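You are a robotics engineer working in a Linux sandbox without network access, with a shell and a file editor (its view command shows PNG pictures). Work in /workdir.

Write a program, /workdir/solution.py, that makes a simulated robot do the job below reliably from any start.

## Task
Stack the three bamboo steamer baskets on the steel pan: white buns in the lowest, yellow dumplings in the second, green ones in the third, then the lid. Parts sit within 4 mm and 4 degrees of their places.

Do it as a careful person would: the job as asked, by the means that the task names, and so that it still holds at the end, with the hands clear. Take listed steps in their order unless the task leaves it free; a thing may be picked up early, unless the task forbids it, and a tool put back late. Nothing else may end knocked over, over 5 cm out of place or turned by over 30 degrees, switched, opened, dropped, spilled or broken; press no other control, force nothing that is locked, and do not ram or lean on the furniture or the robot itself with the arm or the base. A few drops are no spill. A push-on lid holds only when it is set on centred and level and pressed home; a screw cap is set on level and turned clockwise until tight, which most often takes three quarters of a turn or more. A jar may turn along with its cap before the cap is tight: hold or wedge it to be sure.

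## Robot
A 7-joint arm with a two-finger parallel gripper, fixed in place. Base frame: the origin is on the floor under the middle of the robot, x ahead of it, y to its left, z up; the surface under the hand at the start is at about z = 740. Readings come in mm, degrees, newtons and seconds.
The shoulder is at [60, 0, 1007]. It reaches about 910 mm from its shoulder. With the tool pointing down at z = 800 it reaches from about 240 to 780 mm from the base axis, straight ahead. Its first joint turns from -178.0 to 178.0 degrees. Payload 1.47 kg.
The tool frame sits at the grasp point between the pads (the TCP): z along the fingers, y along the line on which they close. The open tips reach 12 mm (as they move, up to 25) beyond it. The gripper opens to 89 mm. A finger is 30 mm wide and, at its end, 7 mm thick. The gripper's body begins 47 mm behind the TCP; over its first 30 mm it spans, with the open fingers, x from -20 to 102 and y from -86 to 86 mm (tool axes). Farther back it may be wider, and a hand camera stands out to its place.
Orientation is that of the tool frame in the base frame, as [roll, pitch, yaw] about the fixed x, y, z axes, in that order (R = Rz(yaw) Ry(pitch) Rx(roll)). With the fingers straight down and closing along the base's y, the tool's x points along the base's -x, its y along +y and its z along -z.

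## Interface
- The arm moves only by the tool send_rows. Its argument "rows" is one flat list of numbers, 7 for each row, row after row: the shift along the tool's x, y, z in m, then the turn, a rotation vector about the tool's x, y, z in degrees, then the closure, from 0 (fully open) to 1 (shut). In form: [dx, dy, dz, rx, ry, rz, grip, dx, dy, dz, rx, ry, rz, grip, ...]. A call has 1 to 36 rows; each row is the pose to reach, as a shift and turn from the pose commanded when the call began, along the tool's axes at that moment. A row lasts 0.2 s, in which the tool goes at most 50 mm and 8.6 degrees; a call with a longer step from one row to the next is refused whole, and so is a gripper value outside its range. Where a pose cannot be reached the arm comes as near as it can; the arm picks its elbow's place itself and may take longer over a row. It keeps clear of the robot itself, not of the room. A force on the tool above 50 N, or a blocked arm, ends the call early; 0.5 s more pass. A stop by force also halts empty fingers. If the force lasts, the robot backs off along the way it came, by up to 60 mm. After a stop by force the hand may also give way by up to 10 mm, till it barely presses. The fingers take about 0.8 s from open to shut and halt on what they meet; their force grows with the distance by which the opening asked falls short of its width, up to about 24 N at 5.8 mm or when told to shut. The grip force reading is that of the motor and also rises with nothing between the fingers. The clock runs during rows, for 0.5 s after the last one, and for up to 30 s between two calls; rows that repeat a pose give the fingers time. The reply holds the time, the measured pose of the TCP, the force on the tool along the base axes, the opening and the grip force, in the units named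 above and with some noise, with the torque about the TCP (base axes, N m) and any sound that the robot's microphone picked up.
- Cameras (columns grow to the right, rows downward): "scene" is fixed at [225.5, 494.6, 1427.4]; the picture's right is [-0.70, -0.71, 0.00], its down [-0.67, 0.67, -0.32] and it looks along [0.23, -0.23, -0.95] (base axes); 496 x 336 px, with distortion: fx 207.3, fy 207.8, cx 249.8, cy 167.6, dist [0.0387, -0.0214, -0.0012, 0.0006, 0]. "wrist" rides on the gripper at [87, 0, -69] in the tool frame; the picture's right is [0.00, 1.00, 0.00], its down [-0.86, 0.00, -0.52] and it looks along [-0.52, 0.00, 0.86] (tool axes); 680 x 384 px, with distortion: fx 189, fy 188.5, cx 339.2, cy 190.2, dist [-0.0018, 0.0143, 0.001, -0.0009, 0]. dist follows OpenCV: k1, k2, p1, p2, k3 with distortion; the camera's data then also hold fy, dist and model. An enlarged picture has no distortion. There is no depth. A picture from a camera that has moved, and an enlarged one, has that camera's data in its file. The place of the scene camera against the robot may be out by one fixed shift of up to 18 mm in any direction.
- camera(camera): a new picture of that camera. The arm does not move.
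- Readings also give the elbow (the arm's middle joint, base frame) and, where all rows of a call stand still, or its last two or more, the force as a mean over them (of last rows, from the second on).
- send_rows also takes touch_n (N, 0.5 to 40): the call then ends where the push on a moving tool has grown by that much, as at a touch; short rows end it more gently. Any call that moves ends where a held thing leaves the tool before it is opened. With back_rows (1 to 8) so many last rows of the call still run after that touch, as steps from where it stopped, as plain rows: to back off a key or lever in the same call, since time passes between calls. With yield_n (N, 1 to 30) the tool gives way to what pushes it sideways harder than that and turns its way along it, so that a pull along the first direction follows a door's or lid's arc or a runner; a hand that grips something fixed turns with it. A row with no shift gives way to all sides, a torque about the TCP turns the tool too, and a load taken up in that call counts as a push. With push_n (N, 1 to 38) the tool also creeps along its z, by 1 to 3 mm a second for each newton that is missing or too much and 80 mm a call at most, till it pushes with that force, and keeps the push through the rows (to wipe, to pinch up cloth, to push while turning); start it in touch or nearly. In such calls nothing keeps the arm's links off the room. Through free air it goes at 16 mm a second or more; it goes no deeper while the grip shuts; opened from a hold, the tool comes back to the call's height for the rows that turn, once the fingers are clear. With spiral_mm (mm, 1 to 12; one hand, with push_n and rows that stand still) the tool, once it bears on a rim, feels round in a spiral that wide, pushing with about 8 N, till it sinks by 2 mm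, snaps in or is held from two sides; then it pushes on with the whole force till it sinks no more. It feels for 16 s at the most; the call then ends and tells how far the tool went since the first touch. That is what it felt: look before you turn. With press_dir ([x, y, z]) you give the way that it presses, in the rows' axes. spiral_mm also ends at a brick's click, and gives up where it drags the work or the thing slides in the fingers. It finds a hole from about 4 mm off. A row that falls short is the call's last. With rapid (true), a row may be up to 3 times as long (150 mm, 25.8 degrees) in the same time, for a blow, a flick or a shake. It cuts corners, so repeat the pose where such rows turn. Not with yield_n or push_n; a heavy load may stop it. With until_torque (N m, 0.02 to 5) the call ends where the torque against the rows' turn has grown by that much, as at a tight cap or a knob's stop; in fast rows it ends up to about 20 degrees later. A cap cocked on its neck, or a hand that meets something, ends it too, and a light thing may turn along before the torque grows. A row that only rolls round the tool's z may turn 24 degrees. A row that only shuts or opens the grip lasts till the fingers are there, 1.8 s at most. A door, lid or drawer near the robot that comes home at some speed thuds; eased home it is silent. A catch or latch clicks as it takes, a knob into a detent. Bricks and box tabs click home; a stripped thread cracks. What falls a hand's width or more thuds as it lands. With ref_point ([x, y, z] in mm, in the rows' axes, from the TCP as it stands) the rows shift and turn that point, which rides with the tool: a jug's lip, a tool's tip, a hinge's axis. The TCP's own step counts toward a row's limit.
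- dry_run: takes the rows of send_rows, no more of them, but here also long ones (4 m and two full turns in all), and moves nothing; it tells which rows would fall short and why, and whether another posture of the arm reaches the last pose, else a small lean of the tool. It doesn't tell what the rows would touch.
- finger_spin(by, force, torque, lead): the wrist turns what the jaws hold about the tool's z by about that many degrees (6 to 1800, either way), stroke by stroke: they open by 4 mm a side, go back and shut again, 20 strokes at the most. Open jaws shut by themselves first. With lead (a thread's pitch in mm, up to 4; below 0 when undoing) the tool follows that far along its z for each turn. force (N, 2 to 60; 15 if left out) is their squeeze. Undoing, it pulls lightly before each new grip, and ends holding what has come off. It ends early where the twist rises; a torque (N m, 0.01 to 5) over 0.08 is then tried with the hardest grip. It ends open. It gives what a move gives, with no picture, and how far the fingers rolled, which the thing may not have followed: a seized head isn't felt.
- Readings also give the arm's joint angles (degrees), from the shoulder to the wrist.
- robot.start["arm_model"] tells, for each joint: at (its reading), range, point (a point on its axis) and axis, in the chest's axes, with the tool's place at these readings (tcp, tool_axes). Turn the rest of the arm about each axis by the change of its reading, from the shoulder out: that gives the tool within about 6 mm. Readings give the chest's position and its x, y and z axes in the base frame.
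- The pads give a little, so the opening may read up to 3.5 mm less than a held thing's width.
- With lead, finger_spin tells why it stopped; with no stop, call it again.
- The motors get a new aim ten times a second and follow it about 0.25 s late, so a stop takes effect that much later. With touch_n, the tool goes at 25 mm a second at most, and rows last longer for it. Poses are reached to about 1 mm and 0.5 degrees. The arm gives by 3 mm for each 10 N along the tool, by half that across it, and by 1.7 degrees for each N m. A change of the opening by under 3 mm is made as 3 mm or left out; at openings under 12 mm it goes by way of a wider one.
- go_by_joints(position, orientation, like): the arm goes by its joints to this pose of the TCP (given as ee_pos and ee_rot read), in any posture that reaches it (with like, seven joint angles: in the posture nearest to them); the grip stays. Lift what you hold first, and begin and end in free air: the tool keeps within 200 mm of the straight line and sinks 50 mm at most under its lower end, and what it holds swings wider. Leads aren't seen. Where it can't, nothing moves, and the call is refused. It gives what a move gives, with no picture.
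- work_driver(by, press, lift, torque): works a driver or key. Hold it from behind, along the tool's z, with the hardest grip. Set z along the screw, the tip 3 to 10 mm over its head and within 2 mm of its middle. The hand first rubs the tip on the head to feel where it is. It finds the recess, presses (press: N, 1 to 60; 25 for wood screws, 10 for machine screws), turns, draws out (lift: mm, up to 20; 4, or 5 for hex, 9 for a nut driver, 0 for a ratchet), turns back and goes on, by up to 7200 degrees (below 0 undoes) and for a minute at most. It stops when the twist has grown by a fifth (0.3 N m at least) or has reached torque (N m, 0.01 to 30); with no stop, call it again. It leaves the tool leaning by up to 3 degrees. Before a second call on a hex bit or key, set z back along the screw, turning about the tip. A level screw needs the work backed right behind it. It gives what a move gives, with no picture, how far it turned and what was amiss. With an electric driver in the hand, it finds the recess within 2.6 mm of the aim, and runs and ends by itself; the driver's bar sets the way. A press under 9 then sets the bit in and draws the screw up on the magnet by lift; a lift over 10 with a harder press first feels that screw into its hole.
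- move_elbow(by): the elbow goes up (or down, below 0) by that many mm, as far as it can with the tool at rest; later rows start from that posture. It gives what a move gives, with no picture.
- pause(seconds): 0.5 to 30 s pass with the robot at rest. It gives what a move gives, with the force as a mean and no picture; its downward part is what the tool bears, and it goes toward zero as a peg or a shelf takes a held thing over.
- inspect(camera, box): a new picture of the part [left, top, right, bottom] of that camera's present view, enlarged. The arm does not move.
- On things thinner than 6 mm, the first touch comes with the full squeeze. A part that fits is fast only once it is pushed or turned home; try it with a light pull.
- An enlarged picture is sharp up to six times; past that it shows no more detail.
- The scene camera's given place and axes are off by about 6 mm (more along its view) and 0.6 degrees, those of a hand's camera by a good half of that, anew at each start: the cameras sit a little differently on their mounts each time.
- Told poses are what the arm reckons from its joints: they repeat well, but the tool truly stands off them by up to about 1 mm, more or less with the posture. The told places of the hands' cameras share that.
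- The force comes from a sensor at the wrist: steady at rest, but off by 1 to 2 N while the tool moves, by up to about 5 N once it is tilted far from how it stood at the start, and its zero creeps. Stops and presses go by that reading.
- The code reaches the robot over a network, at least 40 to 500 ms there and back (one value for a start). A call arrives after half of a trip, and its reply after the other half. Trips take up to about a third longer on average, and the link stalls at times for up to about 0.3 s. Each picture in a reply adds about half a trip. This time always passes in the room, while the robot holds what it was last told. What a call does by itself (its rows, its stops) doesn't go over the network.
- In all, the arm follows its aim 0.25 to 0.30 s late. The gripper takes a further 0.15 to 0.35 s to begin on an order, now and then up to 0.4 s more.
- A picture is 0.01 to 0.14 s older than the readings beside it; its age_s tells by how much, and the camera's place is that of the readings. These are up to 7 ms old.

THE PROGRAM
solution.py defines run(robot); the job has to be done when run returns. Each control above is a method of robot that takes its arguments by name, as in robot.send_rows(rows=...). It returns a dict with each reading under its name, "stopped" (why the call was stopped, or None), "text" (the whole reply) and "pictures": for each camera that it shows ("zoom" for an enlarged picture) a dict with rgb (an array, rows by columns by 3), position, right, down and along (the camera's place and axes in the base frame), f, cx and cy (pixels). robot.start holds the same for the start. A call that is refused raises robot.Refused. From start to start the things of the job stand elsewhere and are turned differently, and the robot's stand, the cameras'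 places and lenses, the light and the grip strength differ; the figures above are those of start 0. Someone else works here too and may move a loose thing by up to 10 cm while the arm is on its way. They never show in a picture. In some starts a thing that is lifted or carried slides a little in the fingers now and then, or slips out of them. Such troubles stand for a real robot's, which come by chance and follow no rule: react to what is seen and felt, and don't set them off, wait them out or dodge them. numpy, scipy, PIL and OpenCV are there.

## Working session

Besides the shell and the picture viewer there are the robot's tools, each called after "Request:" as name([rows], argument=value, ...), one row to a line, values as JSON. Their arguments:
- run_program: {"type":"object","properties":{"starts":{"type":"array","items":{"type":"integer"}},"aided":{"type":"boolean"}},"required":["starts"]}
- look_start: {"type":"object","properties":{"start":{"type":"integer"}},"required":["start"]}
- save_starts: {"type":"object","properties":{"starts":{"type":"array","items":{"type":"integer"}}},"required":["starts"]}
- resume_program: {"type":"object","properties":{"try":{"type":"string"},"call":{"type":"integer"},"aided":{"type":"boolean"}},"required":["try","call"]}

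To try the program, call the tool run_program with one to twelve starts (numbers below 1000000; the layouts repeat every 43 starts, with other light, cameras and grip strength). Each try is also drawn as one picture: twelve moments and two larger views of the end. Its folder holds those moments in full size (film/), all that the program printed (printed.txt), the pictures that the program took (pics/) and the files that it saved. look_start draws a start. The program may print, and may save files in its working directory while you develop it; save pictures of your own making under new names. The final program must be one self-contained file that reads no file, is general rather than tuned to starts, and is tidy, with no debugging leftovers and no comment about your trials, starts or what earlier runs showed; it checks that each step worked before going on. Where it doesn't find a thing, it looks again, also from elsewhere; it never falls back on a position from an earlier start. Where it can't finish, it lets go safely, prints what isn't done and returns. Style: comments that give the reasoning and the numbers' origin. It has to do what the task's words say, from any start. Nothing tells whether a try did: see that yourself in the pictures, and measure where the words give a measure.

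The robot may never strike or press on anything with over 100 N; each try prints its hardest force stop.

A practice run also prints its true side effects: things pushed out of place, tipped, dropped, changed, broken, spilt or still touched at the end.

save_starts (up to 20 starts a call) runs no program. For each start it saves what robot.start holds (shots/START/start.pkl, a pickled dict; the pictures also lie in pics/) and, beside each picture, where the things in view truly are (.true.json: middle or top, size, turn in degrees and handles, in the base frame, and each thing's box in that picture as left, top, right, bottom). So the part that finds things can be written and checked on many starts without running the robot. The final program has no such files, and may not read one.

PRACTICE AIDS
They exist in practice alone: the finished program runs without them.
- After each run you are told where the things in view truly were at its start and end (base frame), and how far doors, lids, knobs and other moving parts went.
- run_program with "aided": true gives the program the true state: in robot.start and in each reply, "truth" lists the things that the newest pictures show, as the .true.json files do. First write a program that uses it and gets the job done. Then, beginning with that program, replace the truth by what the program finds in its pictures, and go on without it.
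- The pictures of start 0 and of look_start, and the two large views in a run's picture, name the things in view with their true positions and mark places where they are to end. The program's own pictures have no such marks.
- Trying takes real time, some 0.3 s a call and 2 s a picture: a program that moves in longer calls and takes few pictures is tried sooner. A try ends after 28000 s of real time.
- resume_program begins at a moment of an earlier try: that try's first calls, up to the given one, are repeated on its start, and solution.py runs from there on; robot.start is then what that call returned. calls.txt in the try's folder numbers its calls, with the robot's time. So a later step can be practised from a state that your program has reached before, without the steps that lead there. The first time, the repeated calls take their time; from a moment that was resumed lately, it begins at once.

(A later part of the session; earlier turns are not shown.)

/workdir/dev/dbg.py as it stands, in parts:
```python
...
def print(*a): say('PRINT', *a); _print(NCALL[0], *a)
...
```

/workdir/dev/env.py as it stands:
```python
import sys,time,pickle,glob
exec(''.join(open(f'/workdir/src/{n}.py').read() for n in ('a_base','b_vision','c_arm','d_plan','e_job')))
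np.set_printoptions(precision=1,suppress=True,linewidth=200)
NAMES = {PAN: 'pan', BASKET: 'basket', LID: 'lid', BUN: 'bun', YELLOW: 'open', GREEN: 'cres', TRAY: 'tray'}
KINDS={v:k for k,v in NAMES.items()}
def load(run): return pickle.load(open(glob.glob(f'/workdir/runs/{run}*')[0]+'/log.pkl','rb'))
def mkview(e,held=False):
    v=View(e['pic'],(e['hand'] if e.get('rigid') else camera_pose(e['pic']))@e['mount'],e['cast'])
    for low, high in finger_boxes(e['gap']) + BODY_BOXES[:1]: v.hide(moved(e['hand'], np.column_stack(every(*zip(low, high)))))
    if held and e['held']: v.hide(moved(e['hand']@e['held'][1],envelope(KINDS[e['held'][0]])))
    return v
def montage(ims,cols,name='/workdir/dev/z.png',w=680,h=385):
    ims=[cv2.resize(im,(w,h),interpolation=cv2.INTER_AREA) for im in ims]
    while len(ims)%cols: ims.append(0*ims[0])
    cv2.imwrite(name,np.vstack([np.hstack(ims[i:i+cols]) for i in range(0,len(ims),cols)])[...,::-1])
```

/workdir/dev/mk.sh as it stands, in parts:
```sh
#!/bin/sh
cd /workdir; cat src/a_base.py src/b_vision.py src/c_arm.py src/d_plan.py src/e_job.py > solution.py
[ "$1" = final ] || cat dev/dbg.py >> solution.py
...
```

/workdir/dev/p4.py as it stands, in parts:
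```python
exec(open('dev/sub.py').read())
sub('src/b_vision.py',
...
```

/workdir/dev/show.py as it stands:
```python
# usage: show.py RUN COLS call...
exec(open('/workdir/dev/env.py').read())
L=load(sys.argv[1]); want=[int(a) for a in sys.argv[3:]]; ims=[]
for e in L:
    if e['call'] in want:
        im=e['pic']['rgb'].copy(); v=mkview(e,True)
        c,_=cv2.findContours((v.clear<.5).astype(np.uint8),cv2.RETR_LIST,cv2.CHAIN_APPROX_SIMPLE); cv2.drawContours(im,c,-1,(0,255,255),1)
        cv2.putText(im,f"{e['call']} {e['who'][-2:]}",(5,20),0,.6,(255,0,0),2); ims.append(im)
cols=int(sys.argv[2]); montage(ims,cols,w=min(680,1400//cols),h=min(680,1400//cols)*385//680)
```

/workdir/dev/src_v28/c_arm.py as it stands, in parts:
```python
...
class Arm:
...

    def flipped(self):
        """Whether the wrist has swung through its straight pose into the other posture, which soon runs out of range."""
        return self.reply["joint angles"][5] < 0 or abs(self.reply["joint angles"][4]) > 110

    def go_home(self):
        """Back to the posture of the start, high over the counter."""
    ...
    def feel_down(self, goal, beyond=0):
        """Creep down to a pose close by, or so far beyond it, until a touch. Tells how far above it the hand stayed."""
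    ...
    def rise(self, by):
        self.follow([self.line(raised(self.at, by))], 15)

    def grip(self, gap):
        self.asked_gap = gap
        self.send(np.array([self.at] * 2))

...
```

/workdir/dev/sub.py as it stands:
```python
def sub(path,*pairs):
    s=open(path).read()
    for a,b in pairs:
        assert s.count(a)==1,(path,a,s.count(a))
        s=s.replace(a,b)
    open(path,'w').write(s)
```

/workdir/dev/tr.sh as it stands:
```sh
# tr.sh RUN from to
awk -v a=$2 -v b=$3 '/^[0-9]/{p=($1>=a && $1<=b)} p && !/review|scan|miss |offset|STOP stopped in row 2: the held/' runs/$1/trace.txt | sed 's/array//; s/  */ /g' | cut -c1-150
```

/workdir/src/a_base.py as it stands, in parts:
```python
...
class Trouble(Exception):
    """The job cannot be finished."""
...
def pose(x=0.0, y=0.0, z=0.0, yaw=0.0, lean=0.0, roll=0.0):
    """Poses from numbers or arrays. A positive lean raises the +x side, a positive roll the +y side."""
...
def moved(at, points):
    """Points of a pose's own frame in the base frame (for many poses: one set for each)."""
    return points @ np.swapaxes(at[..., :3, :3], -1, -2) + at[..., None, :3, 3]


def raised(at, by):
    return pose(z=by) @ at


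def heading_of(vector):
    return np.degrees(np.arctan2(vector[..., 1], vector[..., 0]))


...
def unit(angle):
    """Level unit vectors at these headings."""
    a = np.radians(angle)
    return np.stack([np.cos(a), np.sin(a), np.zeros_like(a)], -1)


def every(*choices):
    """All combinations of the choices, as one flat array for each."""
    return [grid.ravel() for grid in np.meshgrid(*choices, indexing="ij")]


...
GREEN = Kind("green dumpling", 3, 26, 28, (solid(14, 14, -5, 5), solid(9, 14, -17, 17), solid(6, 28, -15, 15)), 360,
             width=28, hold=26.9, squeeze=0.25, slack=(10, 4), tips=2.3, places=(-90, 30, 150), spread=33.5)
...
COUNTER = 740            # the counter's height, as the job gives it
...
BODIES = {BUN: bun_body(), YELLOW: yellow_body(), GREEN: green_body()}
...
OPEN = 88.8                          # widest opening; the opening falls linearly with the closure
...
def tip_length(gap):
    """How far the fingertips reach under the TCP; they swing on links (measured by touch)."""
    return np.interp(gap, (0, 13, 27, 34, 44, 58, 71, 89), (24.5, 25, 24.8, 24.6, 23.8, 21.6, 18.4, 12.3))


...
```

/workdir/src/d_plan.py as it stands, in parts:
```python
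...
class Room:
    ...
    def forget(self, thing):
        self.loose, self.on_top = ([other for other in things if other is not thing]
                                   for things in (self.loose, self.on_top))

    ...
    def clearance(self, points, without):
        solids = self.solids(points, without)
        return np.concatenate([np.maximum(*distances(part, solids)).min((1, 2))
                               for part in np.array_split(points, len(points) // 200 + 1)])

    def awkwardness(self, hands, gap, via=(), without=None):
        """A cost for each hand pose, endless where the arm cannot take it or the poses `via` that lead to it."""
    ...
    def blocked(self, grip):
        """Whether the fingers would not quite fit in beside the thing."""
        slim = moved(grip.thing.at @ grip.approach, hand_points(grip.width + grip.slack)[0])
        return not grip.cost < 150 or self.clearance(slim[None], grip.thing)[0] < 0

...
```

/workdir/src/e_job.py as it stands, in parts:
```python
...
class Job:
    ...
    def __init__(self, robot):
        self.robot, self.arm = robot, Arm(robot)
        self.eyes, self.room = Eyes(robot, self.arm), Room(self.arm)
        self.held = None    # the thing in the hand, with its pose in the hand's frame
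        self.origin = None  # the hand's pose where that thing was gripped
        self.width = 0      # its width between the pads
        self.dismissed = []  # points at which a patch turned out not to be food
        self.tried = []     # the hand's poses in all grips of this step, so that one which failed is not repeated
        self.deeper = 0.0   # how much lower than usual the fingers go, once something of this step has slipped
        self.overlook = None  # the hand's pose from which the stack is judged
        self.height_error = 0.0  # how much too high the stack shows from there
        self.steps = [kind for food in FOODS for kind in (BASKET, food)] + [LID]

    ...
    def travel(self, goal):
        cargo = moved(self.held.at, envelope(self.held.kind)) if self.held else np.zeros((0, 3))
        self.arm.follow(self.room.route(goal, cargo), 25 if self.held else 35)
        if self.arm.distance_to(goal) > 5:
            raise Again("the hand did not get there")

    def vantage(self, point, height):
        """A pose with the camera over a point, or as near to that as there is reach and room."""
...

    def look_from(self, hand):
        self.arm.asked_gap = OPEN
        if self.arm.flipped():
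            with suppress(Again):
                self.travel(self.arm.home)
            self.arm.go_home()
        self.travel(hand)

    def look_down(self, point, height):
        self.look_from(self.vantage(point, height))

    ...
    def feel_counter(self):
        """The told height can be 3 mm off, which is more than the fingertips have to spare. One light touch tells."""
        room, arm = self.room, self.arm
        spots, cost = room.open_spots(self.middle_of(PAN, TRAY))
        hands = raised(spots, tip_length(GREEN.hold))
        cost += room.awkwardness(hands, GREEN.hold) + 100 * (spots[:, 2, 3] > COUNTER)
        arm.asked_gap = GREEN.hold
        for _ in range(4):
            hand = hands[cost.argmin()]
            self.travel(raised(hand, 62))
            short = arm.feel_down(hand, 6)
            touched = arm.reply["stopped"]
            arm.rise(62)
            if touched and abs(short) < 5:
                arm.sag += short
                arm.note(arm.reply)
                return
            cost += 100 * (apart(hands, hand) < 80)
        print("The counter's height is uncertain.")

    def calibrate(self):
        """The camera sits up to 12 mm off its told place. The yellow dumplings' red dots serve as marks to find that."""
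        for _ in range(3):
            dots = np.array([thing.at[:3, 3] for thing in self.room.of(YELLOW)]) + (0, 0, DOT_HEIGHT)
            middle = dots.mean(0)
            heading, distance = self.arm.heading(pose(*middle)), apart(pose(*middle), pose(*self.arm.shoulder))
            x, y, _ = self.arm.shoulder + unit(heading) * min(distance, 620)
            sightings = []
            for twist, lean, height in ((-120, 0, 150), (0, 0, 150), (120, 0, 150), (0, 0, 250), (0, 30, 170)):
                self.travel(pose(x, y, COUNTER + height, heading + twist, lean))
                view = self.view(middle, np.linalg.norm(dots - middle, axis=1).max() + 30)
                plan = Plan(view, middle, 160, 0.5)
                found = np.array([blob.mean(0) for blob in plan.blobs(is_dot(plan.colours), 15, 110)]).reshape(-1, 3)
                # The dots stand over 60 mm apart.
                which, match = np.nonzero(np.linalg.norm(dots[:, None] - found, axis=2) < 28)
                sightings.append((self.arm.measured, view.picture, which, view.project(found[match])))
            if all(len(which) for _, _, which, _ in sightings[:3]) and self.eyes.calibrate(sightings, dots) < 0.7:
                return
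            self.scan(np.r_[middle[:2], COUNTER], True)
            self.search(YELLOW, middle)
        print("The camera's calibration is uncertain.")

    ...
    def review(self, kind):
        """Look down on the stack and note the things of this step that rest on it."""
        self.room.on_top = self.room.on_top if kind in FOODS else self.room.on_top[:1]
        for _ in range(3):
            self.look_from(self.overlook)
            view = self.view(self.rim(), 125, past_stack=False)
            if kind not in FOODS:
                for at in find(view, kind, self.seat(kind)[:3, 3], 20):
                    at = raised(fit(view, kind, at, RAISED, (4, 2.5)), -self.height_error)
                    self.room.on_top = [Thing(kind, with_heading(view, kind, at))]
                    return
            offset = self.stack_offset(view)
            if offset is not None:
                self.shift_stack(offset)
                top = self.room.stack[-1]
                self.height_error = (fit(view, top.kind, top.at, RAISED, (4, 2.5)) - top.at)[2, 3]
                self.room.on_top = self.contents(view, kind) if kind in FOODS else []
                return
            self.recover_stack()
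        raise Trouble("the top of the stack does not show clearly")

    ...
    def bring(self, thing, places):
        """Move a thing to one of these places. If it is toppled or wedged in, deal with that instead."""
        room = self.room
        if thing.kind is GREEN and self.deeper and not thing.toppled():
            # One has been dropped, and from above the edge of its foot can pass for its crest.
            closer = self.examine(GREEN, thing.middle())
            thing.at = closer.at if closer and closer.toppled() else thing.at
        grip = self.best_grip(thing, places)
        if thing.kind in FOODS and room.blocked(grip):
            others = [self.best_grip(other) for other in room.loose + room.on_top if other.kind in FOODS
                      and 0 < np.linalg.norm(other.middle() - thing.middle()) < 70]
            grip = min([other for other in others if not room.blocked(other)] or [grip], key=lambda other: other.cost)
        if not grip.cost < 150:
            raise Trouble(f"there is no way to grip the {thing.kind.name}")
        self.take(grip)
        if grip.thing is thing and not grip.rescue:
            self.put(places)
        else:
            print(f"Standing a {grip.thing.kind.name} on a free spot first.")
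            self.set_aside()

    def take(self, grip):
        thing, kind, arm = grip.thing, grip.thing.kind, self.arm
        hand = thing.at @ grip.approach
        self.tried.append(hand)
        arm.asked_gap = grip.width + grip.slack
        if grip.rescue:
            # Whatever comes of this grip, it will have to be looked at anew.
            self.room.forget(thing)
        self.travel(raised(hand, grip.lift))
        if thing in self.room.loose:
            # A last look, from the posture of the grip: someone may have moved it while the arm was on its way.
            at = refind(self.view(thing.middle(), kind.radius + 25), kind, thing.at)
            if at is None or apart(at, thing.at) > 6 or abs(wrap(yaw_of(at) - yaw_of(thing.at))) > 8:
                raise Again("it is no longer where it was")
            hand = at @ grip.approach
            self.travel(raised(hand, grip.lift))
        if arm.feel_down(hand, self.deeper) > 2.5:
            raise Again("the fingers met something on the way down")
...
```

Request:
run_program(starts=[19,23,32,51,52,53], aided=true)

```text
start 19: the program ran to its end; ended at 938 s after 481 calls; force stops 0; side effects: none; picture: runs/062_start19/film.png
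truly, at the start (base frame, mm): steel steamer pan middle [454.0, 419.0, 767.0], turned -7.0 degrees; bamboo basket middle [442.0, 164.0, 768.0], turned -39.0 degrees; pork bun middle [227.0, 675.0, 759.0], turned -39.0 degrees; pork bun middle [336.0, 616.0, 759.0], turned -27.0 degrees; pork bun middle [261.0, 608.0, 759.0], turned -15.0 degrees; bamboo basket middle [582.0, 282.0, 768.0], turned -25.0 degrees; open dumpling middle [189.0, 605.0, 760.0], turned -39.0 degrees; open dumpling middle [298.0, 546.0, 760.0], turned -27.0 degrees; open dumpling middle [156.0, 549.0, 760.0], turned -15.0 degrees; open dumpling middle [225.0, 543.0, 760.0], turned -3.0 degrees; bamboo basket middle [606.0, 40.0, 768.0], turned 29.0 degrees; crescent dumpling middle [255.0, 482.0, 758.0], turned -39.0 degrees; crescent dumpling middle [139.0, 479.0, 758.0], turned -27.0 degrees; crescent dumpling middle [212.0, 435.0, 758.0], turned -15.0 degrees; woven steamer lid middle [308.0, 310.0, 766.0], turned 138.0 degrees; blue dim sum tray middle [231.0, 553.0, 746.0], turned -29.0 degrees
truly, at the end (base frame, mm): steel steamer pan middle [454.0, 419.0, 767.0], turned -7.0 degrees; bamboo basket middle [442.0, 164.0, 768.0], turned -39.0 degrees; pork bun middle [429.0, 439.0, 812.0], turned -46.0 degrees; pork bun middle [192.0, 494.0, 759.0], turned -59.0 degrees; pork bun middle [413.0, 409.0, 821.0], turned -40.0 degrees; bamboo basket middle [454.0, 420.0, 814.0], turned -6.0 degrees; open dumpling middle [189.0, 605.0, 760.0], turned -39.0 degrees; open dumpling middle [298.0, 546.0, 760.0], turned -27.0 degrees; open dumpling middle [156.0, 549.0, 760.0], turned -15.0 degrees; open dumpling middle [225.0, 543.0, 760.0], turned -3.0 degrees; bamboo basket middle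 [606.0, 40.0, 768.0], turned 29.0 degrees; crescent dumpling middle [255.0, 482.0, 758.0], turned -39.0 degrees; crescent dumpling middle [139.0, 479.0, 758.0], turned -27.0 degrees; crescent dumpling middle [212.0, 435.0, 758.0], turned -15.0 degrees; woven steamer lid middle [308.0, 310.0, 766.0], turned 138.0 degrees; dim sum leaflet middle [618.0, 616.0, 873.0], turned -45.0 degrees
189 white bun: dropped on purpose; trying again
207 white bun: the fingers met something on the way down; trying again
222 white bun: the fingers met something on the way down; trying again
245 white bun: the fingers met something on the way down; trying again
260 white bun: the fingers met something on the way down; trying again
275 white bun: the fingers met something on the way down; trying again
290 white bun: the fingers met something on the way down; trying again
313 white bun: the fingers met something on the way down; trying again
328 white bun: the fingers met something on the way down; trying again
351 white bun: the fingers met something on the way down; trying again
366 white bun: the fingers met something on the way down; trying again
381 white bun: the fingers met something on the way down; trying again
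396 white bun: the fingers met something on the way down; trying again
437 Standing a white bun on a free spot first.
468 white bun: the fingers met something on the way down; trying again
480 Stopped: the white bun does not get into its place. Not done: white bun, basket, yellow dumpling, basket, green dumpling, lid.
calls 481 pics 138 real 569 cpu 154

start 23: the program ran to its end; ended at 1608 s after 848 calls; force stops 0; side effects: none; picture: runs/062_start23/film.png
truly, at the start (base frame, mm): steel steamer pan middle [454.0, 348.0, 767.0], turned -7.0 degrees; bamboo basket middle [457.0, 84.0, 768.0], turned -47.0 degrees; pork bun middle [234.0, 548.0, 759.0], turned -47.0 degrees; pork bun middle [334.0, 474.0, 759.0], turned -35.0 degrees; pork bun middle [258.0, 476.0, 759.0], turned -23.0 degrees; bamboo basket middle [592.0, 217.0, 768.0], turned -20.0 degrees; open dumpling middle [186.0, 484.0, 760.0], turned -47.0 degrees; open dumpling middle [286.0, 410.0, 760.0], turned -35.0 degrees; open dumpling middle [146.0, 433.0, 760.0], turned -23.0 degrees; open dumpling middle [214.0, 417.0, 760.0], turned -11.0 degrees; bamboo basket middle [631.0, -28.0, 768.0], turned 17.0 degrees; crescent dumpling middle [235.0, 353.0, 758.0], turned -47.0 degrees; crescent dumpling middle [120.0, 366.0, 758.0], turned -35.0 degrees; crescent dumpling middle [186.0, 312.0, 758.0], turned -23.0 degrees; woven steamer lid middle [337.0, 206.0, 766.0], turned 133.0 degrees; blue dim sum tray middle [221.0, 427.0, 746.0], turned -37.0 degrees
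truly, at the end (base frame, mm): steel steamer pan middle [454.0, 348.0, 767.0], turned -7.0 degrees; bamboo basket middle [456.0, 348.0, 912.0], turned -6.0 degrees; bamboo basket middle [455.0, 347.0, 814.0], turned -7.0 degrees; bamboo basket middle [455.0, 348.0, 863.0], turned -8.0 degrees; woven steamer lid middle [456.0, 347.0, 959.0], turned -7.0 degrees; blue dim sum tray middle [221.0, 427.0, 746.0], turned -37.0 degrees; dim sum leaflet middle [618.0, 527.0, 873.0], turned -47.0 degrees
123 white bun: dropped on purpose; trying again
144 Standing a white bun on a free spot first.
145 white bun: stopped in row 5: the held thing left the tool; the commanded pose is now the measured one; trying again
166 white bun: the fingers met something on the way down; trying again
185 Standing a white bun on a free spot first.
186 white bun: stopped in row 3: the held thing left the tool; the commanded pose is now the measured one; trying again
187 Putting it back: it is not in the fingers
208 Standing a white bun on a free spot first.
318 Standing a white bun on a free spot first.
365 Standing a white bun on a free spot first.
456 yellow dumpling: dropped on purpose; trying again
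475 Standing a yellow dumpling on a free spot first.
500 Standing a yellow dumpling on a free spot first.
670 green dumpling: dropped on purpose; trying again
697 Standing a green dumpling on a free spot first.
722 Standing a green dumpling on a free spot first.
828 lid: it is no longer where it was; trying again
848 Done: the steamer is stacked and closed.
calls 848 pics 207 real 817 cpu 98

start 32: the program ran to its end; ended at 1168 s after 594 calls; force stops 0; side effects: none; picture: runs/062_start32/film.png
truly, at the start (base frame, mm): steel steamer pan middle [348.0, 454.0, 767.0], turned -7.0 degrees; bamboo basket middle [352.0, 185.0, 768.0], turned -47.0 degrees; pork bun middle [139.0, 674.0, 759.0], turned -54.0 degrees; pork bun middle [228.0, 588.0, 759.0], turned -42.0 degrees; pork bun middle [154.0, 600.0, 759.0], turned -30.0 degrees; bamboo basket middle [486.0, 323.0, 768.0], turned -20.0 degrees; open dumpling middle [84.0, 617.0, 760.0], turned -54.0 degrees; open dumpling middle [172.0, 531.0, 760.0], turned -42.0 degrees; open dumpling middle [37.0, 572.0, 760.0], turned -30.0 degrees; open dumpling middle [102.0, 547.0, 760.0], turned -18.0 degrees; bamboo basket middle [590.0, 155.0, 768.0], turned 136.0 degrees; crescent dumpling middle [114.0, 481.0, 758.0], turned -54.0 degrees; crescent dumpling middle [2.0, 509.0, 758.0], turned -42.0 degrees; crescent dumpling middle [60.0, 447.0, 758.0], turned -30.0 degrees; woven steamer lid middle [215.0, 305.0, 766.0], turned 134.0 degrees; blue dim sum tray middle [110.0, 556.0, 746.0], turned -44.0 degrees
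truly, at the end (base frame, mm): steel steamer pan middle [348.0, 454.0, 767.0], turned -7.0 degrees; bamboo basket middle [349.0, 455.0, 912.0], turned -8.0 degrees; bamboo basket middle [350.0, 454.0, 863.0], turned -6.0 degrees; bamboo basket middle [348.0, 453.0, 814.0], turned 173.0 degrees; woven steamer lid middle [350.0, 455.0, 959.0], turned 173.0 degrees; dim sum leaflet middle [528.0, 630.0, 873.0], turned -42.0 degrees; blue dim sum tray middle [110.0, 556.0, 746.0], turned -44.0 degrees
139 white bun: dropped on purpose; trying again
215 yellow dumpling: it is no longer where it was; trying again
234 yellow dumpling: dropped on purpose; trying again
254 yellow dumpling: the fingers met something on the way down; trying again
277 Standing a yellow dumpling on a free spot first.
303 Standing a yellow dumpling on a free spot first.
458 green dumpling: dropped on purpose; trying again
479 Standing a green dumpling on a free spot first.
506 Standing a green dumpling on a free spot first.
594 Done: the steamer is stacked and closed.
calls 594 pics 156 real 552 cpu 62

start 51: the program ran to its end; ended at 1286 s after 604 calls; force stops 0; side effects: none; picture: runs/062_start51/film.png
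truly, at the start (base frame, mm): steel steamer pan middle [419.0, 383.0, 767.0], turned -7.0 degrees; bamboo basket middle [422.0, 139.0, 768.0], turned -45.0 degrees; pork bun middle [225.0, 597.0, 759.0], turned -53.0 degrees; pork bun middle [315.0, 512.0, 759.0], turned -41.0 degrees; pork bun middle [241.0, 523.0, 759.0], turned -29.0 degrees; bamboo basket middle [556.0, 252.0, 768.0], turned -20.0 degrees; open dumpling middle [170.0, 539.0, 760.0], turned -53.0 degrees; open dumpling middle [260.0, 454.0, 760.0], turned -41.0 degrees; open dumpling middle [124.0, 493.0, 760.0], turned -29.0 degrees; open dumpling middle [190.0, 469.0, 760.0], turned -17.0 degrees; bamboo basket middle [604.0, 82.0, 768.0], turned 3.0 degrees; crescent dumpling middle [203.0, 403.0, 758.0], turned -53.0 degrees; crescent dumpling middle [91.0, 430.0, 758.0], turned -41.0 degrees; crescent dumpling middle [150.0, 368.0, 758.0], turned -29.0 degrees; woven steamer lid middle [274.0, 264.0, 766.0], turned 126.0 degrees; red gift box right front ear middle [-117.0, 614.0, 741.0], turned to -0.0 degrees (shut 90.0, open 0.0)
truly, at the end (base frame, mm): steel steamer pan middle [419.0, 383.0, 767.0], turned -7.0 degrees; bamboo basket middle [418.0, 383.0, 912.0], turned -7.0 degrees; bamboo basket middle [419.0, 384.0, 863.0], turned -7.0 degrees; woven steamer lid middle [419.0, 383.0, 959.0], turned 173.0 degrees; blue dim sum tray middle [198.0, 479.0, 746.0], turned -44.0 degrees; dim sum leaflet middle [660.0, 498.0, 873.0], turned -46.0 degrees
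truly, parts that move: red gift box right front ear turns from 90 (shut) to 0 (open) degrees: -0 at the start, -0 to -0 on the way, -0 at the end
166 white bun: dropped on purpose; trying again
196 basket: it is no longer where it was; trying again
232 yellow dumpling: dropped on purpose; trying again
255 Standing a yellow dumpling on a free spot first.
335 yellow dumpling: stopped in row 12: the held thing left the tool; the commanded pose is now the measured one; trying again
460 green dumpling: dropped on purpose; trying again
481 Standing a green dumpling on a free spot first.
508 Standing a green dumpling on a free spot first.
604 Done: the steamer is stacked and closed.
calls 604 pics 153 real 580 cpu 58

start 52: the program ran to its end; ended at 1202 s after 480 calls; force stops 0; side effects: none; picture: runs/062_start52/film.png
truly, at the start (base frame, mm): steel steamer pan middle [419.0, 454.0, 767.0], turned -7.0 degrees; bamboo basket middle [425.0, 188.0, 768.0], turned -47.0 degrees; pork bun middle [243.0, 661.0, 759.0], turned -70.0 degrees; pork bun middle [305.0, 553.0, 759.0], turned -58.0 degrees; pork bun middle [237.0, 585.0, 759.0], turned -46.0 degrees; bamboo basket middle [563.0, 312.0, 768.0], turned -10.0 degrees; open dumpling middle [174.0, 621.0, 760.0], turned -70.0 degrees; open dumpling middle [236.0, 513.0, 760.0], turned -58.0 degrees; open dumpling middle [116.0, 590.0, 760.0], turned -46.0 degrees; open dumpling middle [173.0, 549.0, 760.0], turned -34.0 degrees; bamboo basket middle [644.0, 112.0, 768.0], turned 51.0 degrees; crescent dumpling middle [166.0, 481.0, 758.0], turned -70.0 degrees; crescent dumpling middle [66.0, 539.0, 758.0], turned -58.0 degrees; crescent dumpling middle [105.0, 463.0, 758.0],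 turned -46.0 degrees; woven steamer lid middle [289.0, 324.0, 766.0], turned 142.0 degrees; dim sum leaflet middle [598.0, 632.0, 873.0], turned -47.0 degrees
truly, at the end (base frame, mm): steel steamer pan middle [419.0, 454.0, 767.0], turned -7.0 degrees; bamboo basket middle [419.0, 456.0, 912.0], turned -6.0 degrees; bamboo basket middle [418.0, 455.0, 863.0], turned -7.0 degrees; bamboo basket middle [419.0, 454.0, 814.0], turned 171.0 degrees; woven steamer lid middle [420.0, 455.0, 959.0], turned 173.0 degrees; dim sum leaflet middle [598.0, 632.0, 873.0], turned -47.0 degrees; blue dim sum tray middle [183.0, 555.0, 746.0], turned -60.0 degrees
78 white bun: dropped on purpose; trying again
219 yellow dumpling: dropped on purpose; trying again
244 Standing a yellow dumpling on a free spot first.
401 green dumpling: dropped on purpose; trying again
454 lid: stopped in row 5: the held thing left the tool; the commanded pose is now the measured one; trying again
455 Putting it back: it is not in the fingers
480 Done: the steamer is stacked and closed.
calls 480 pics 135 real 526 cpu 43

start 53: the program ran to its end; ended at 993 s after 542 calls; force stops 0; side effects: none; picture: runs/062_start53/film.png
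truly, at the start (base frame, mm): steel steamer pan middle [454.0, 489.0, 767.0], turned -7.0 degrees; bamboo basket middle [442.0, 242.0, 768.0], turned -43.0 degrees; pork bun middle [236.0, 734.0, 759.0], turned -41.0 degrees; pork bun middle [342.0, 670.0, 759.0], turned -29.0 degrees; pork bun middle [266.0, 665.0, 759.0], turned -17.0 degrees; bamboo basket middle [607.0, 372.0, 768.0], turned -19.0 degrees; open dumpling middle [194.0, 665.0, 760.0], turned -41.0 degrees; open dumpling middle [301.0, 601.0, 760.0], turned -29.0 degrees; open dumpling middle [159.0, 611.0, 760.0], turned -17.0 degrees; open dumpling middle [228.0, 602.0, 760.0], turned -5.0 degrees; bamboo basket middle [687.0, 187.0, 768.0], turned -135.0 degrees; crescent dumpling middle [255.0, 540.0, 758.0], turned -41.0 degrees; crescent dumpling middle [140.0, 542.0, 758.0], turned -29.0 degrees; crescent dumpling middle [211.0, 494.0, 758.0], turned -17.0 degrees; woven steamer lid middle [317.0, 352.0, 766.0], turned 135.0 degrees; red gift box right front ear middle [-82.0, 720.0, 741.0], turned to -0.0 degrees (shut 90.0, open 0.0)
truly, at the end (base frame, mm): steel steamer pan middle [454.0, 489.0, 767.0], turned -7.0 degrees; bamboo basket middle [442.0, 242.0, 768.0], turned -43.0 degrees; pork bun middle [428.0, 509.0, 812.0], turned -3.0 degrees; pork bun middle [450.0, 458.0, 812.0], turned -132.0 degrees; pork bun middle [484.0, 502.0, 812.0], turned 98.0 degrees; bamboo basket middle [453.0, 490.0, 814.0], turned -7.0 degrees; open dumpling middle [425.0, 475.0, 862.0], turned -56.0 degrees; open dumpling middle [301.0, 601.0, 760.0], turned -29.0 degrees; open dumpling middle [159.0, 611.0, 760.0], turned -17.0 degrees; open dumpling middle [228.0, 602.0, 760.0], turned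 -5.0 degrees; bamboo basket middle [453.0, 491.0, 863.0], turned 172.0 degrees; crescent dumpling middle [255.0, 540.0, 758.0], turned -41.0 degrees; crescent dumpling middle [140.0, 542.0, 758.0], turned -29.0 degrees; crescent dumpling middle [211.0, 494.0, 758.0], turned -17.0 degrees; woven steamer lid middle [317.0, 352.0, 766.0], turned 135.0 degrees; dim sum leaflet middle [679.0, 622.0, 873.0], turned -46.0 degrees
truly, parts that move: red gift box right front ear turns from 90 (shut) to 0 (open) degrees: -0 at the start, -0 to -0 on the way, -0 at the end
155 white bun: dropped on purpose; trying again
207 basket: it is no longer where it was; trying again
243 yellow dumpling: dropped on purpose; trying again
262 Standing a yellow dumpling on a free spot first.
263 yellow dumpling: the hand did not get there; trying again
279 yellow dumpling: the hand did not get there; trying again
291 yellow dumpling: the hand did not get there; trying again
303 yellow dumpling: the hand did not get there; trying again
322 Standing a yellow dumpling on a free spot first.
323 yellow dumpling: the hand did not get there; trying again
339 yellow dumpling: the hand did not get there; trying again
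351 yellow dumpling: the hand did not get there; trying again
363 yellow dumpling: the hand did not get there; trying again
382 Standing a yellow dumpling on a free spot first.
383 yellow dumpling: the hand did not get there; trying again
399 yellow dumpling: the hand did not get there; trying again
411 yellow dumpling: the hand did not get there; trying again
437 Standing a yellow dumpling on a free spot first.
438 yellow dumpling: the hand did not get there; trying again
454 yellow dumpling: the hand did not get there; trying again
466 yellow dumpling: the hand did not get there; trying again
478 yellow dumpling: the hand did not get there; trying again
497 Standing a yellow dumpling on a free spot first.
498 yellow dumpling: the hand did not get there; trying again
499 Putting it back: it is not in the fingers
525 Standing a yellow dumpling on a free spot first.
526 yellow dumpling: the hand did not get there; trying again
541 Stopped: the yellow dumpling does not get into its place. Not done: yellow dumpling, basket, green dumpling, lid.
calls 542 pics 160 real 518 cpu 67
```

```bash
cd /workdir && sh dev/tr.sh 062_start53 243 325 | cut -c1-250; grep -m2 TEXT runs/062_start53/trace.txt; python3 -c "
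import numpy as np; np.set_printoptions(precision=0,suppress=True,linewidth=200)
J=np.load('runs/062_start53/joints.npy'); print(J[(J[:,0]>=255)&(J[:,0]<=266)|(J[:,0]>=277)&(J[:,0]<=280)])"; sh dev/tr.sh 062_start52 445 480
```

```text
243 PRINT yellow dumpling: dropped on purpose; trying again
254 examine [416.8 475.1 862. ] (([418.4, 476.1, 862.5]), 'err [0.4 0.1 0.5] yaw 0.0 tilt 94.9/90')
254 grip cost 29.5 
256 down short -1.5 [0.4, -0.3, -0.4] [422.3 479. 881.6 36.9 19.9 -0.1] tw -16 st 456 xy 0.2
262 pinch True asked 31.6 31.6 0.9
262 took open [422.4 479.1 882.9 36.9 19.9 -0.1] tw -16 st 456 gap 31.6 F 0.9 width 32.9
262 PRINT Standing a yellow dumpling on a free spot first.
263 TEXT time_s: 523.0 | ee_pos: [387.4, 492.8, 940.4] | ee_rot: [-179.9, -14.0, 38.3] | force: [0.2, -0.5, 0.4] | wrist_torque: [0.07, 0.04, 0.03] | 
263 PRINT yellow dumpling: the hand did not get there; trying again
264 hold 31.6 1.1 err [-1.2 0.4 4.3] yaw 0.0 tilt 88.9/98
266 down short 0.5 [0.6, -0.5, -0.1] [422.8 477.9 883.4 36.9 20. -0.3] tw -16 st 456 xy 1.3
278 examine [417.1 478.6 862. ] (([417.8, 479.1, 862.5]), 'err [0.8 0.1 0.5] yaw 0.0 tilt 94.7/90')
278 grip cost 33.8 
279 TEXT time_s: 553.6 | ee_pos: [430.0, 462.4, 942.0] | ee_rot: [179.8, -6.2, 42.0] | force: [0.3, -0.4, -0.3] | wrist_torque: [0.07, 0.05, 0.01] | f
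279 PRINT yellow dumpling: the hand did not get there; trying again
280 TEXT time_s: 555.2 | ee_pos: [432.0, 460.6, 967.1] | ee_rot: [179.9, -6.3, 41.6] | force: [0.2, -0.3, -0.1] | wrist_torque: [0.05, 0.04, 0.01] | f
290 examine [416. 478.2 862. ] (([417.6, 479. , 862.5]), 'err [0.6 0. 0.5] yaw 0.0 tilt 94.9/90')
290 grip cost 35.0 
291 TEXT time_s: 572.0 | ee_pos: [426.5, 477.6, 942.2] | ee_rot: [179.7, -10.5, 38.2] | force: [0.1, -0.3, -0.1] | wrist_torque: [0.04, 0.01, 0.01] | 
291 PRINT yellow dumpling: the hand did not get there; trying again
292 TEXT time_s: 573.3 | ee_pos: [427.3, 476.9, 962.0] | ee_rot: [179.7, -10.5, 38.2] | force: [0.2, -0.2, -0.3] | wrist_torque: [0.04, 0.02, 0.01] | 
302 examine [415.9 478.4 862. ] (([417.6, 479.1, 862.5]), 'err [0.6 0.1 0.5] yaw 0.0 tilt 95.0/90')
302 grip cost 37.7 
303 TEXT time_s: 589.7 | ee_pos: [433.3, 455.8, 942.0] | ee_rot: [180.0, -4.2, 43.8] | force: [0.1, -0.3, 0.0] | wrist_torque: [0.04, 0.02, 0.0] | fin
303 PRINT yellow dumpling: the hand did not get there; trying again
304 TEXT time_s: 591.0 | ee_pos: [434.2, 454.5, 958.0] | ee_rot: [180.0, -4.2, 43.8] | force: [0.2, -0.3, 0.0] | wrist_torque: [0.04, 0.03, 0.0] | fin
314 examine [416.9 478.3 862. ] (([417.5, 478.9, 862.4]), 'err [ 0.5 -0.1 0.4] yaw 0.0 tilt 94.3/90')
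314 grip cost 37.4 
316 down short -1.0 [0.4, -0.1, 0.1] [421.5 481.6 882. 36.2 20. 0. ] tw -17 st 457 xy 0.3
322 pinch True asked 31.6 31.6 0.8
322 took open [421.6 481.6 882.2 36.2 20. 0. ] tw -17 st 458 gap 31.6 F 0.8 width 32.9
322 PRINT Standing a yellow dumpling on a free spot first.
323 TEXT time_s: 625.4 | ee_pos: [396.4, 492.0, 940.4] | ee_rot: [-179.8, -14.1, 37.1] | force: [0.5, 0.1, -0.5] | wrist_torque: [0.0, 0.06, 0.02] | f
323 PRINT yellow dumpling: the hand did not get there; trying again
324 hold 31.6 0.5 err [-0.2 0.9 2.9] yaw 0.0 tilt 88.4/94
263 TEXT time_s: 523.0 | ee_pos: [387.4, 492.8, 940.4] | ee_rot: [-179.9, -14.0, 38.3] | force: [0.2, -0.5, 0.4] | wrist_torque: [0.07, 0.04, 0.03] | finger_gap: 31.6 | grasp_force: 1.1 | joint angles: [175.3, -54.8, -92.1, 101.0, -67.3, 74.0, 57.2] | elbow: [303.8, 32.0, 1174.2] | out of reach, approached as far as the arm can: row 9 (row 9: joint 1 at its end (1 is at the shoulder); short by 13.0 mm and 2.0 degrees) | joints allow a turn about the tool's z of: [110.0, -230.0] | chest position: [0.1, 0.0, 1006.9] | chest axes: [[1.0, 0.0, 0.0], [0.0, 1.0, 0.0], [0.0, 0.0, 1.0]]
279 TEXT time_s: 553.6 | ee_pos: [430.0, 462.4, 942.0] | ee_rot: [179.8, -6.2, 42.0] | force: [0.3, -0.4, -0.3] | wrist_torque: [0.07, 0.05, 0.01] | finger_gap: 38.1 | grasp_force: 0.1 | joint angles: [175.1, -57.3, -93.2, 92.3, -61.8, 81.7, 43.8] | elbow: [312.1, 30.9, 1163.0] | out of reach, approached as far as the arm can: row 3 (row 3: joint 1 at its end (1 is at the shoulder); short by 5.0 mm and 2.0 degrees) | joints allow a turn about the tool's z of: [130.0, -220.0] | chest position: [0.1, 0.0, 1006.9] | chest axes: [[1.0, 0.0, 0.0], [0.0, 1.0, 0.0], [0.0, 0.0, 1.0]]
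[[ 255.  176.  -32. -111.  107.  -50.   51.   49.  423.  480.  944.]
 [ 256.  176.  -43. -110.  109.  -65.   50.   58.  422.  479.  882.]
 [ 257.  176.  -42. -110.  109.  -64.   50.   58.  422.  479.  883.]
 [ 258.  176.  -42. -110.  109.  -64.   50.   58.  422.  479.  883.]
 [ 259.  176.  -42. -110.  109.  -64.   50.   58.  422.  479.  883.]
 [ 260.  176.  -42. -110.  109.  -64.   50.   58.  422.  479.  883.]
 [ 261.  176.  -42. -110.  109.  -64.   50.   58.  422.  479.  883.]
 [ 262.  176.  -42. -110.  109.  -64.   50.   58.  422.  479.  883.]
 [ 263.  175.  -55.  -92.  101.  -67.   74.   57.  387.  493.  940.]
 [ 265.  170.  -54.  -92.  104.  -72.   69.   58.  424.  479.  943.]
 [ 266.  171.  -57.  -98.  108.  -78.   64.   62.  423.  478.  884.]
 [ 277.  162.  -58.  -88.  105.  -68.   73.   39.  440.  435.  943.]
 [ 279.  175.  -57.  -93.   92.  -62.   82.   44.  430.  462.  942.]
 [ 280.  175.  -58.  -89.   90.  -63.   86.   44.  432.  461.  967.]]
448 fetch lid [287.5 323.2 740. -37.6] err [-1.5 -0.8 0.5] yaw 0.4 tilt 0.0/0
448 grip cost 0.1 
452 down short -1.2 [0.2, 0.3, -0.3] [288.9 323.8 796.3 82.4 -0. 0.3] tw 28 st 323 xy 0.4
453 took lid [288.8 324.2 796.4 82.4 -0.3 0.3] tw 28 st 325 gap 25.5 F 27.6 width 26.0
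454 STOP stopped in row 5: the held thing left the tool; the commanded pose is now the measured one [0.0, 0.2, -0.5] 0.0
454 PRINT lid: stopped in row 5: the held thing left the tool; the commanded pose is now the measured one; trying again
455 PRINT Putting it back: it is not in the fingers
466 fetch lid [297.6 324. 740. -33.7] err [-1.4 0. 0.5] yaw 0.3 tilt 0.0/0
466 grip cost 0.2 
470 down short -1.4 [0.6, 0.1, -0.3] [299. 324.4 796.1 101.5 0.1 -0. ] tw 48 st 329 xy 0.3
471 took lid [299.1 324.3 796.1 101.5 0.1 -0. ] tw 48 st 329 gap 25.5 F 27.8 width 26.0
473 hold 25.5 28.0 err [ 0.5 0.5 -1.4] yaw -0.2 tilt 0.1/0
476 down short -0.8 touch [0.4, 0.1, 0.0] [419.6 455.1 989.6 128.2 -0.1 0. ] tw 77 st 554 xy 0.6
480 PRINT Done: the steamer is stacked and closed.
```

```bash
cd /workdir && sh dev/tr.sh 062_start19 185 330 | grep -v HOME; python3 dev/show.py 062_start19 2 192 196
```

```text
186 pinch True asked 40.6 40.8 0.3
186 took bun [260.3 610.4 771.3 120. -4.9 0.1] tw 48 st 581 gap 40.8 F 0.3 width 44.0
186 DROP white bun basket [438.1 420.3 843. ]
188 NEW pork bun [411.0, 407.0, 821.0] yaw -40.0 tilt 53
189 PRINT white bun: dropped on purpose; trying again
203 examine [413.2 410.9 812.5] (([411.1, 406.6, 819.9]), 'err [ 0.1 -0.4 -1.1] yaw 0.0 tilt 61.1/53')
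203 grip cost 115.5 BLOCKED
207 down short 32.9 touch [0.9, -0.8, 0.4] [406.9 407.3 869.5 29.4 20.3 -0.1] tw -20 st 390 xy 0.6
207 PRINT white bun: the fingers met something on the way down; trying again
218 examine [412.2 411.3 812.5] (([411.1, 406.9, 819.9]), 'err [-0.9 -0.1 -1.1] yaw 0.0 tilt 60.7/53')
218 grip cost 120.8 BLOCKED
222 down short 29.2 touch [1.1, -1.1, 1.8] [413.2 403. 869. 88.6 50. 0.1] tw 40 st 341 xy 0.4
222 PRINT white bun: the fingers met something on the way down; trying again
233 examine [412. 410.9 812.5] (([411.2, 406.7, 819.9]), 'err [-0.8 -0.3 -1.1] yaw 0.0 tilt 60.4/53')
241 examine [431. 439.9 812.5] (([427.5, 436.8, 812.5]), 'err [-0.5 -0.2 0.5] yaw 0.0 tilt 0.0/0')
241 grip cost 120.2 BLOCKED
245 down short 28.8 touch [1.4, -0.9, 1.4] [412.9 402.9 868.7 88.8 49.9 -0. ] tw 40 st 341 xy 0.4
245 PRINT white bun: the fingers met something on the way down; trying again
256 examine [412.1 411.3 812.5] (([411.1, 407.1, 819.9]), 'err [-0.9 0.1 -1.1] yaw 0.0 tilt 60.7/53')
256 grip cost 125.7 BLOCKED
260 down short 34.5 touch [0.9, -1.0, 1.3] [413.4 407.5 870.1 88. 30.3 0.1] tw 39 st 382 xy 0.2
260 PRINT white bun: the fingers met something on the way down; trying again
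271 examine [412.7 411.1 812.5] (([411.2, 407. , 819.9]), 'err [-0.8 0. -1.1] yaw 0.0 tilt 61.2/53')
271 grip cost 113.6 BLOCKED
275 down short 28.6 touch [0.4, -0.6, 0.4] [415. 414.7 869.1 74.2 20. 0.4] tw 25 st 405 xy 0.5
275 PRINT white bun: the fingers met something on the way down; trying again
286 examine [412.8 412. 812.5] (([411.7, 407.8, 819.9]), 'err [-0.3 -0.2 -1.1] yaw 0.0 tilt 60.5/53')
286 grip cost 119.9 BLOCKED
290 down short 27.6 touch [0.2, -0.4, -0.1] [414.6 409.9 870.4 -60.4 30.2 -0.1] tw -110 st 531 xy 0.1
290 PRINT white bun: the fingers met something on the way down; trying again
301 examine [413.5 411.9 812.5] (([411.6, 407.7, 819.9]), 'err [-0.4 -0.3 -1.1] yaw 0.0 tilt 60.8/53')
309 examine [432.5 440.9 812.5] (([428.4, 438.1, 812.5]), 'err [-0.6 0.1 0.5] yaw 0.0 tilt 0.0/0')
309 grip cost 121.8 BLOCKED
313 down short 27.4 touch [0.4, -0.2, -0.3] [416.8 405.9 869.7 -61.2 19.9 -0. ] tw -110 st 511 xy 0.2
313 PRINT white bun: the fingers met something on the way down; trying again
324 examine [412.6 412.5 812.5] (([411.7, 407.7, 819.9]), 'err [-0.3 -0.3 -1.1] yaw 0.0 tilt 60.8/53')
324 grip cost 126.2 BLOCKED
328 down short 30.3 touch [0.1, -0.3, 0.0] [413.6 412.2 870.2 -60.9 40. -0.2] tw -110 st 552 xy 0.9
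328 PRINT white bun: the fingers met something on the way down; trying againTraceback (most recent call last):
  File "/workdir/dev/show.py", line 9, in <module>
    cols=int(sys.argv[2]); montage(ims,cols,w=min(680,1400//cols),h=min(680,1400//cols)*385//680)
                           ~~~~~~~^^^^^^^^^^^^^^^^^^^^^^^^^^^^^^^^^^^^^^^^^^^^^^^^^^^^^^^^^^^^^^^
  File "<string>", line 15, in montage
    return _nx.concatenate(arrs, 0, dtype=dtype, casting=casting)
           ~~~~~~~~~~~~~~~^^^^^^^^^^^^^^^^^^^^^^^^^^^^^^^^^^^^^^^
ValueError: need at least one array to concatenate
```

```bash
cd /workdir && python3 -c "
import numpy as np,glob; np.set_printoptions(precision=0,suppress=True,linewidth=200)
for d in sorted(glob.glob('runs/05[5-8]*')+glob.glob('runs/062*')):
    try: J=np.load(d+'/joints.npy')
    except: continue
    print(d[5:], J[0,1:4], J[:,1:8].min(0), J[:,1:8].max(0))
J=np.load('runs/062_start53/joints.npy'); print(J[(J[:,0]>=150)&(J[:,0]<=256)][::3])
"
```

```text
055_start13 [73. -5. -9.] [  15.  -20.  -33.   62.  -20.   13. -145.] [ 89.  59.  28. 160.  28.  89. 142.]
055_start16 [65. 16.  4.] [  -0.   -9.  -10.   44.  -39.   15. -110.] [ 77.  72.  47. 148.  11.  97. 142.]
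055_start2 [61.  1. 12.] [-103.  -45.  -10.   61.  -52.   14. -125.] [ 71.  63. 139. 163.  49.  87. 151.]
055_start38 [71.  9. 12.] [ -96.  -45.  -11.   41.  -51.   15. -126.] [ 91.  71. 153. 160.  44.  87. 122.]
055_start39 [ 88.   4. -13.] [ 88. -36. -27. 104. -26.  46.  -1.] [122.  13.  -4. 149.   1.  60.  85.]
055_start40 [ 75. -17.  -8.] [ -94.  -39.  -25.   91.  -37.   10. -136.] [ 75.  43. 151. 164.  44.  82. 120.]
055_start41 [116.  20. -64.] [  26.  -16. -130.   48.  -21.   24. -155.] [147.  75.  28. 157.  59.  91. 136.]
055_start7 [ 85. -22. -25.] [ -11.  -38.  -54.   91.  -28.    9. -145.] [113.  35.  65. 160.  34.  86. 137.]
058_start38 [71.  9. 11.] [ -98.  -43.   -4.   40.  -52.   16. -126.] [ 86.  73. 152. 162.  44. 102. 128.]
058_start39 [ 88.   4. -13.] [  -8.  -31.  -28.   45.  -47.   15. -138.] [ 96.  66.  67. 164.  26.  86. 147.]
058_start43 [79.  3. -9.] [  25.  -18.  -26.   49.  -28.   15. -142.] [ 90.  64.  39. 159.  15.  90. 142.]
058_start44 [60. 15.  7.] [   1.  -12.  -14.   46.  -43.   16. -134.] [ 84.  66.  50. 148.   9.  96. 146.]
058_start45 [64.  0.  8.] [-113.  -50.   -8.   62.  -43.   14. -161.] [ 77.  59. 150. 164.  42.  89. 151.]
058_start46 [ 75.  -4. -10.] [  -2.  -14.  -18.   59.  -36.   13. -144.] [ 82.  59.  40. 156.   9.  91. 136.]
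058_start47 [ 88.   6. -14.] [   5.  -20.  -48.   55.  -39.   15. -138.] [ 96.  64.  50. 156.  38.  98. 127.]
058_start48 [ 74. -13.   2.] [-116.  -54.   -8.   81.  -46.   10. -132.] [ 77.  48. 152. 167.  56.  82. 126.]
062_start19 [68. -2.  5.] [ -86.  -54.  -11.   59.  -47.  -31. -127.] [ 87.  60. 132. 149.  91.  94. 140.]
062_start23 [ 46. -23.  15.] [ -94.  -59.  -71.   80. -175.  -79. -147.] [136.  56. 143. 166. 134. 100. 137.]
062_start32 [72. -2.  6.] [ -38.  -96. -101.   56. -145.  -73. -162.] [176.  68. 107. 169. 170. 104. 149.]
062_start51 [ 78. -18.  -3.] [ -20.  -51.  -37.   88. -176.  -80. -146.] [132.  46. 136. 168.  34.  86. 166.]
062_start52 [53.  8. 13.] [-101.  -39.  -58.   62. -170.  -89. -160.] [108.  57. 146. 164.  51.  90. 159.]
062_start53 [ 83.  10. -10.] [  22.  -63. -114.   46. -167.    3. -150.] [176.  68. 111. 136.  26.  89. 140.]
[[ 150.   68.   57.    4.   64.    1.   57.  115.  271.  661.  771.]
 [ 153.   36.   42.   37.  100. -167.   11.  140.  266.  640.  836.]
 [ 156.   33.   34.   39.   99. -150.    3.  126.  267.  640.  917.]
 [ 159.   73.    6.  -23.  102.    3.   59.   -3.  414.  436. 1042.]
 [ 168.   72.   55.    3.   59.   -7.   62. -133.  265.  675.  818.]
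 [ 172.   72.   59.    4.   61.   -8.   57. -132.  264.  675.  771.]
 [ 175.   72.   59.    4.   61.   -8.   57. -132.  264.  675.  770.]
 [ 178.   72.   59.    4.   61.   -8.   57. -132.  264.  675.  770.]
 [ 181.   72.   59.    4.   61.   -8.   57. -132.  264.  675.  771.]
 [ 184.   72.   59.    4.   61.   -8.   57. -132.  264.  675.  771.]
 [ 187.   72.   59.    4.   61.   -8.   57. -132.  264.  675.  771.]
 [ 190.   72.   59.    4.   61.   -8.   57. -132.  264.  675.  771.]
 [ 195.   51.   36.   -0.   80.   -2.   59. -150.  477.  500.  888.]
 [ 198.   50.   37.    1.   81.   -4.   57. -150.  478.  499.  875.]
 [ 202.   66.    5.  -15.  103.    2.   58.   -1.  413.  436. 1042.]
 [ 208.   31.   28.  -17.   94.    9.   60.  -94.  623.  169.  890.]
 [ 213.   23.   40.   -7.   81.    5.   59. -100.  668.  196.  840.]
 [ 217.   22.   44.   -6.   82.    6.   54. -101.  668.  196.  794.]
 [ 222.   62.   33.   -7.   84.    4.   63.   -8.  395.  521.  889.]
 [ 225.   60.    5.  -10.  103.    1.   58.   -1.  414.  435. 1042.]
 [ 231.   82.   51.   -6.   66.    6.   63.   76.  194.  665.  820.]
 [ 235.   82.   55.   -6.   66.    6.   59.   76.  194.  666.  780.]
 [ 238.   82.   55.   -6.   66.    6.   59.   76.  194.  666.  780.]
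 [ 241.  100.   12.  -50.  122. -124.    9.  140.  415.  470.  946.]
 [ 244.  105.   -1.  -53.  125.  -94.   13.  101.  414.  470. 1026.]
 [ 249.  128.  -14.  -68.  130.  -19.   42.   14.  319.  408.  943.]
 [ 255.  176.  -32. -111.  107.  -50.   51.   49.  423.  480.  944.]]
```

```bash
cd /workdir && python3 - <<'E'
exec(open('dev/sub.py').read())
sub('src/c_arm.py',
('''    def flipped(self):
        """Whether the wrist has swung through its straight pose into the other posture, which soon runs out of range."""
        return self.reply["joint angles"][5] < 0 or abs(self.reply["joint angles"][4]) > 110
''','''    def wound_up(self):
        """Whether shoulder or wrist have swung through a straight pose into a posture that soon runs out of range."""
        joints = self.reply["joint angles"]
        return abs(joints[0]) > 130 or abs(joints[4]) > 110 or joints[5] < 0
'''))
sub('src/e_job.py',
('''    def look_from(self, hand):
        self.arm.asked_gap = OPEN
        if self.arm.flipped():
            with suppress(Again):
                self.travel(self.arm.home)
            self.arm.go_home()
        self.travel(hand)
''','''    def set_out(self, goal, gap):
        """Travel with the empty hand at this opening, by way of the first posture if the arm is wound up."""
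        self.arm.asked_gap = gap
        if self.arm.wound_up():
            with suppress(Again):
                self.travel(self.arm.home)
            self.arm.go_home()
        self.travel(goal)
'''),
("self.look_from(self.vantage(point, height))","self.set_out(self.vantage(point, height), OPEN)"),
("self.look_from(self.overlook)","self.set_out(self.overlook, OPEN)"),
("""        arm.asked_gap = grip.width + grip.slack
        if grip.rescue:""","""        if grip.rescue:"""),
("""        self.travel(raised(hand, grip.lift))
        if thing in self.room.loose:""","""        self.set_out(raised(hand, grip.lift), grip.width + grip.slack)
        if thing in self.room.loose:"""),
("""        arm.asked_gap = GREEN.hold
        for _ in range(4):
            hand = hands[cost.argmin()]
            self.travel(raised(hand, 62))
""","""        for _ in range(4):
            hand = hands[cost.argmin()]
            self.set_out(raised(hand, 62), GREEN.hold)
"""),
("self.travel(pose(x, y, COUNTER + height, heading + twist, lean))","self.set_out(pose(x, y, COUNTER + height, heading + twist, lean), OPEN)"),
("""        if not grip.cost < 150:
            raise Trouble(f"there is no way to grip the {thing.kind.name}")
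        self.take(grip)
""","""            # With no room to be made, loosening it and trying the tight grip take turns.
            self.loosened = room.blocked(grip) and not (self.loosened and grip.cost < 150)
            if self.loosened:
                return self.loosen(thing)
        if not grip.cost < 150:
            raise Trouble(f"there is no way to grip the {thing.kind.name}")
        self.take(grip)
"""),
("""    def take(self, grip):
""","""    def loosen(self, thing):
        \"\"\"Draw a piece that the fingers cannot get round towards more room, with a light touch on its top.\"\"\"
        print(f"Drawing a {thing.kind.name} into the open.")
        room, arm, body = self.room, self.arm, moved(thing.at, BODIES[thing.kind])
        shifts = np.vstack([far * unit(np.arange(0, 360, 15)) for far in (6, 12, 18, 24)])
        shift = shifts[room.clearance(body + shifts[:, None], thing).argmax()]
        top = body[body[:, 2] > body[:, 2].max() - 1].mean(0)
        yaw, ahead = every(np.arange(0, 360, 15), (0, 3, 6))
        hands = pose(*(top + ahead[:, None] * unit(heading_of(shift))).T, yaw) @ pose(z=tip_length(0))
        cost = room.awkwardness(hands, 0, [raised(hands, 60)], thing) + ahead
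        if not cost.min() < 150:
            raise Trouble(f"the {thing.kind.name} cannot be got at")
        room.forget(thing)
        self.set_out(raised(hands[cost.argmin()], 60), 0)
        arm.feel_down(hands[cost.argmin()], 4)
        # It may roll and sink under the fingers, so they feel for it anew after each third of the way.
        for _ in range(3):
            arm.feel_down(arm.at, 0 if arm.reply["stopped"] else 5)
            arm.feel_down(pose(*shift / 3) @ arm.at)
        arm.rise(60)

    def take(self, grip):
"""),
("        self.deeper = 0.0   # how","        self.loosened = False  # whether that was the last thing tried on a piece that is hemmed in\n        self.deeper = 0.0   # how"),
)
E
python3 -c "
import pickle,glob
print(sorted(round(pickle.load(open(f,'rb'))['joint angles'][0]) for f in glob.glob('/workdir/shots/*/start.pkl')))"; sh dev/mk.sh; grep -n "^18[5-9] \|^190 " runs/062_start19/calls.txt | cut -c1-100
```

```text
[23, 34, 36, 41, 41, 44, 46, 52, 52, 52, 59, 60, 62, 63, 65, 65, 66, 70, 70, 71, 72, 74, 75, 81, 82, 85, 85, 88, 88, 89, 90, 96, 97, 98, 98, 99, 99, 106, 108, 108, 109, 111, 112]
1815 solution.py
185:185 327.4 s send_rows
186:186 328.5 s send_rows
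187:187 334.1 s send_rows
188:188 335.8 s send_rows
189:189 337.7 s send_rows
190:190 339.7 s send_rows
```

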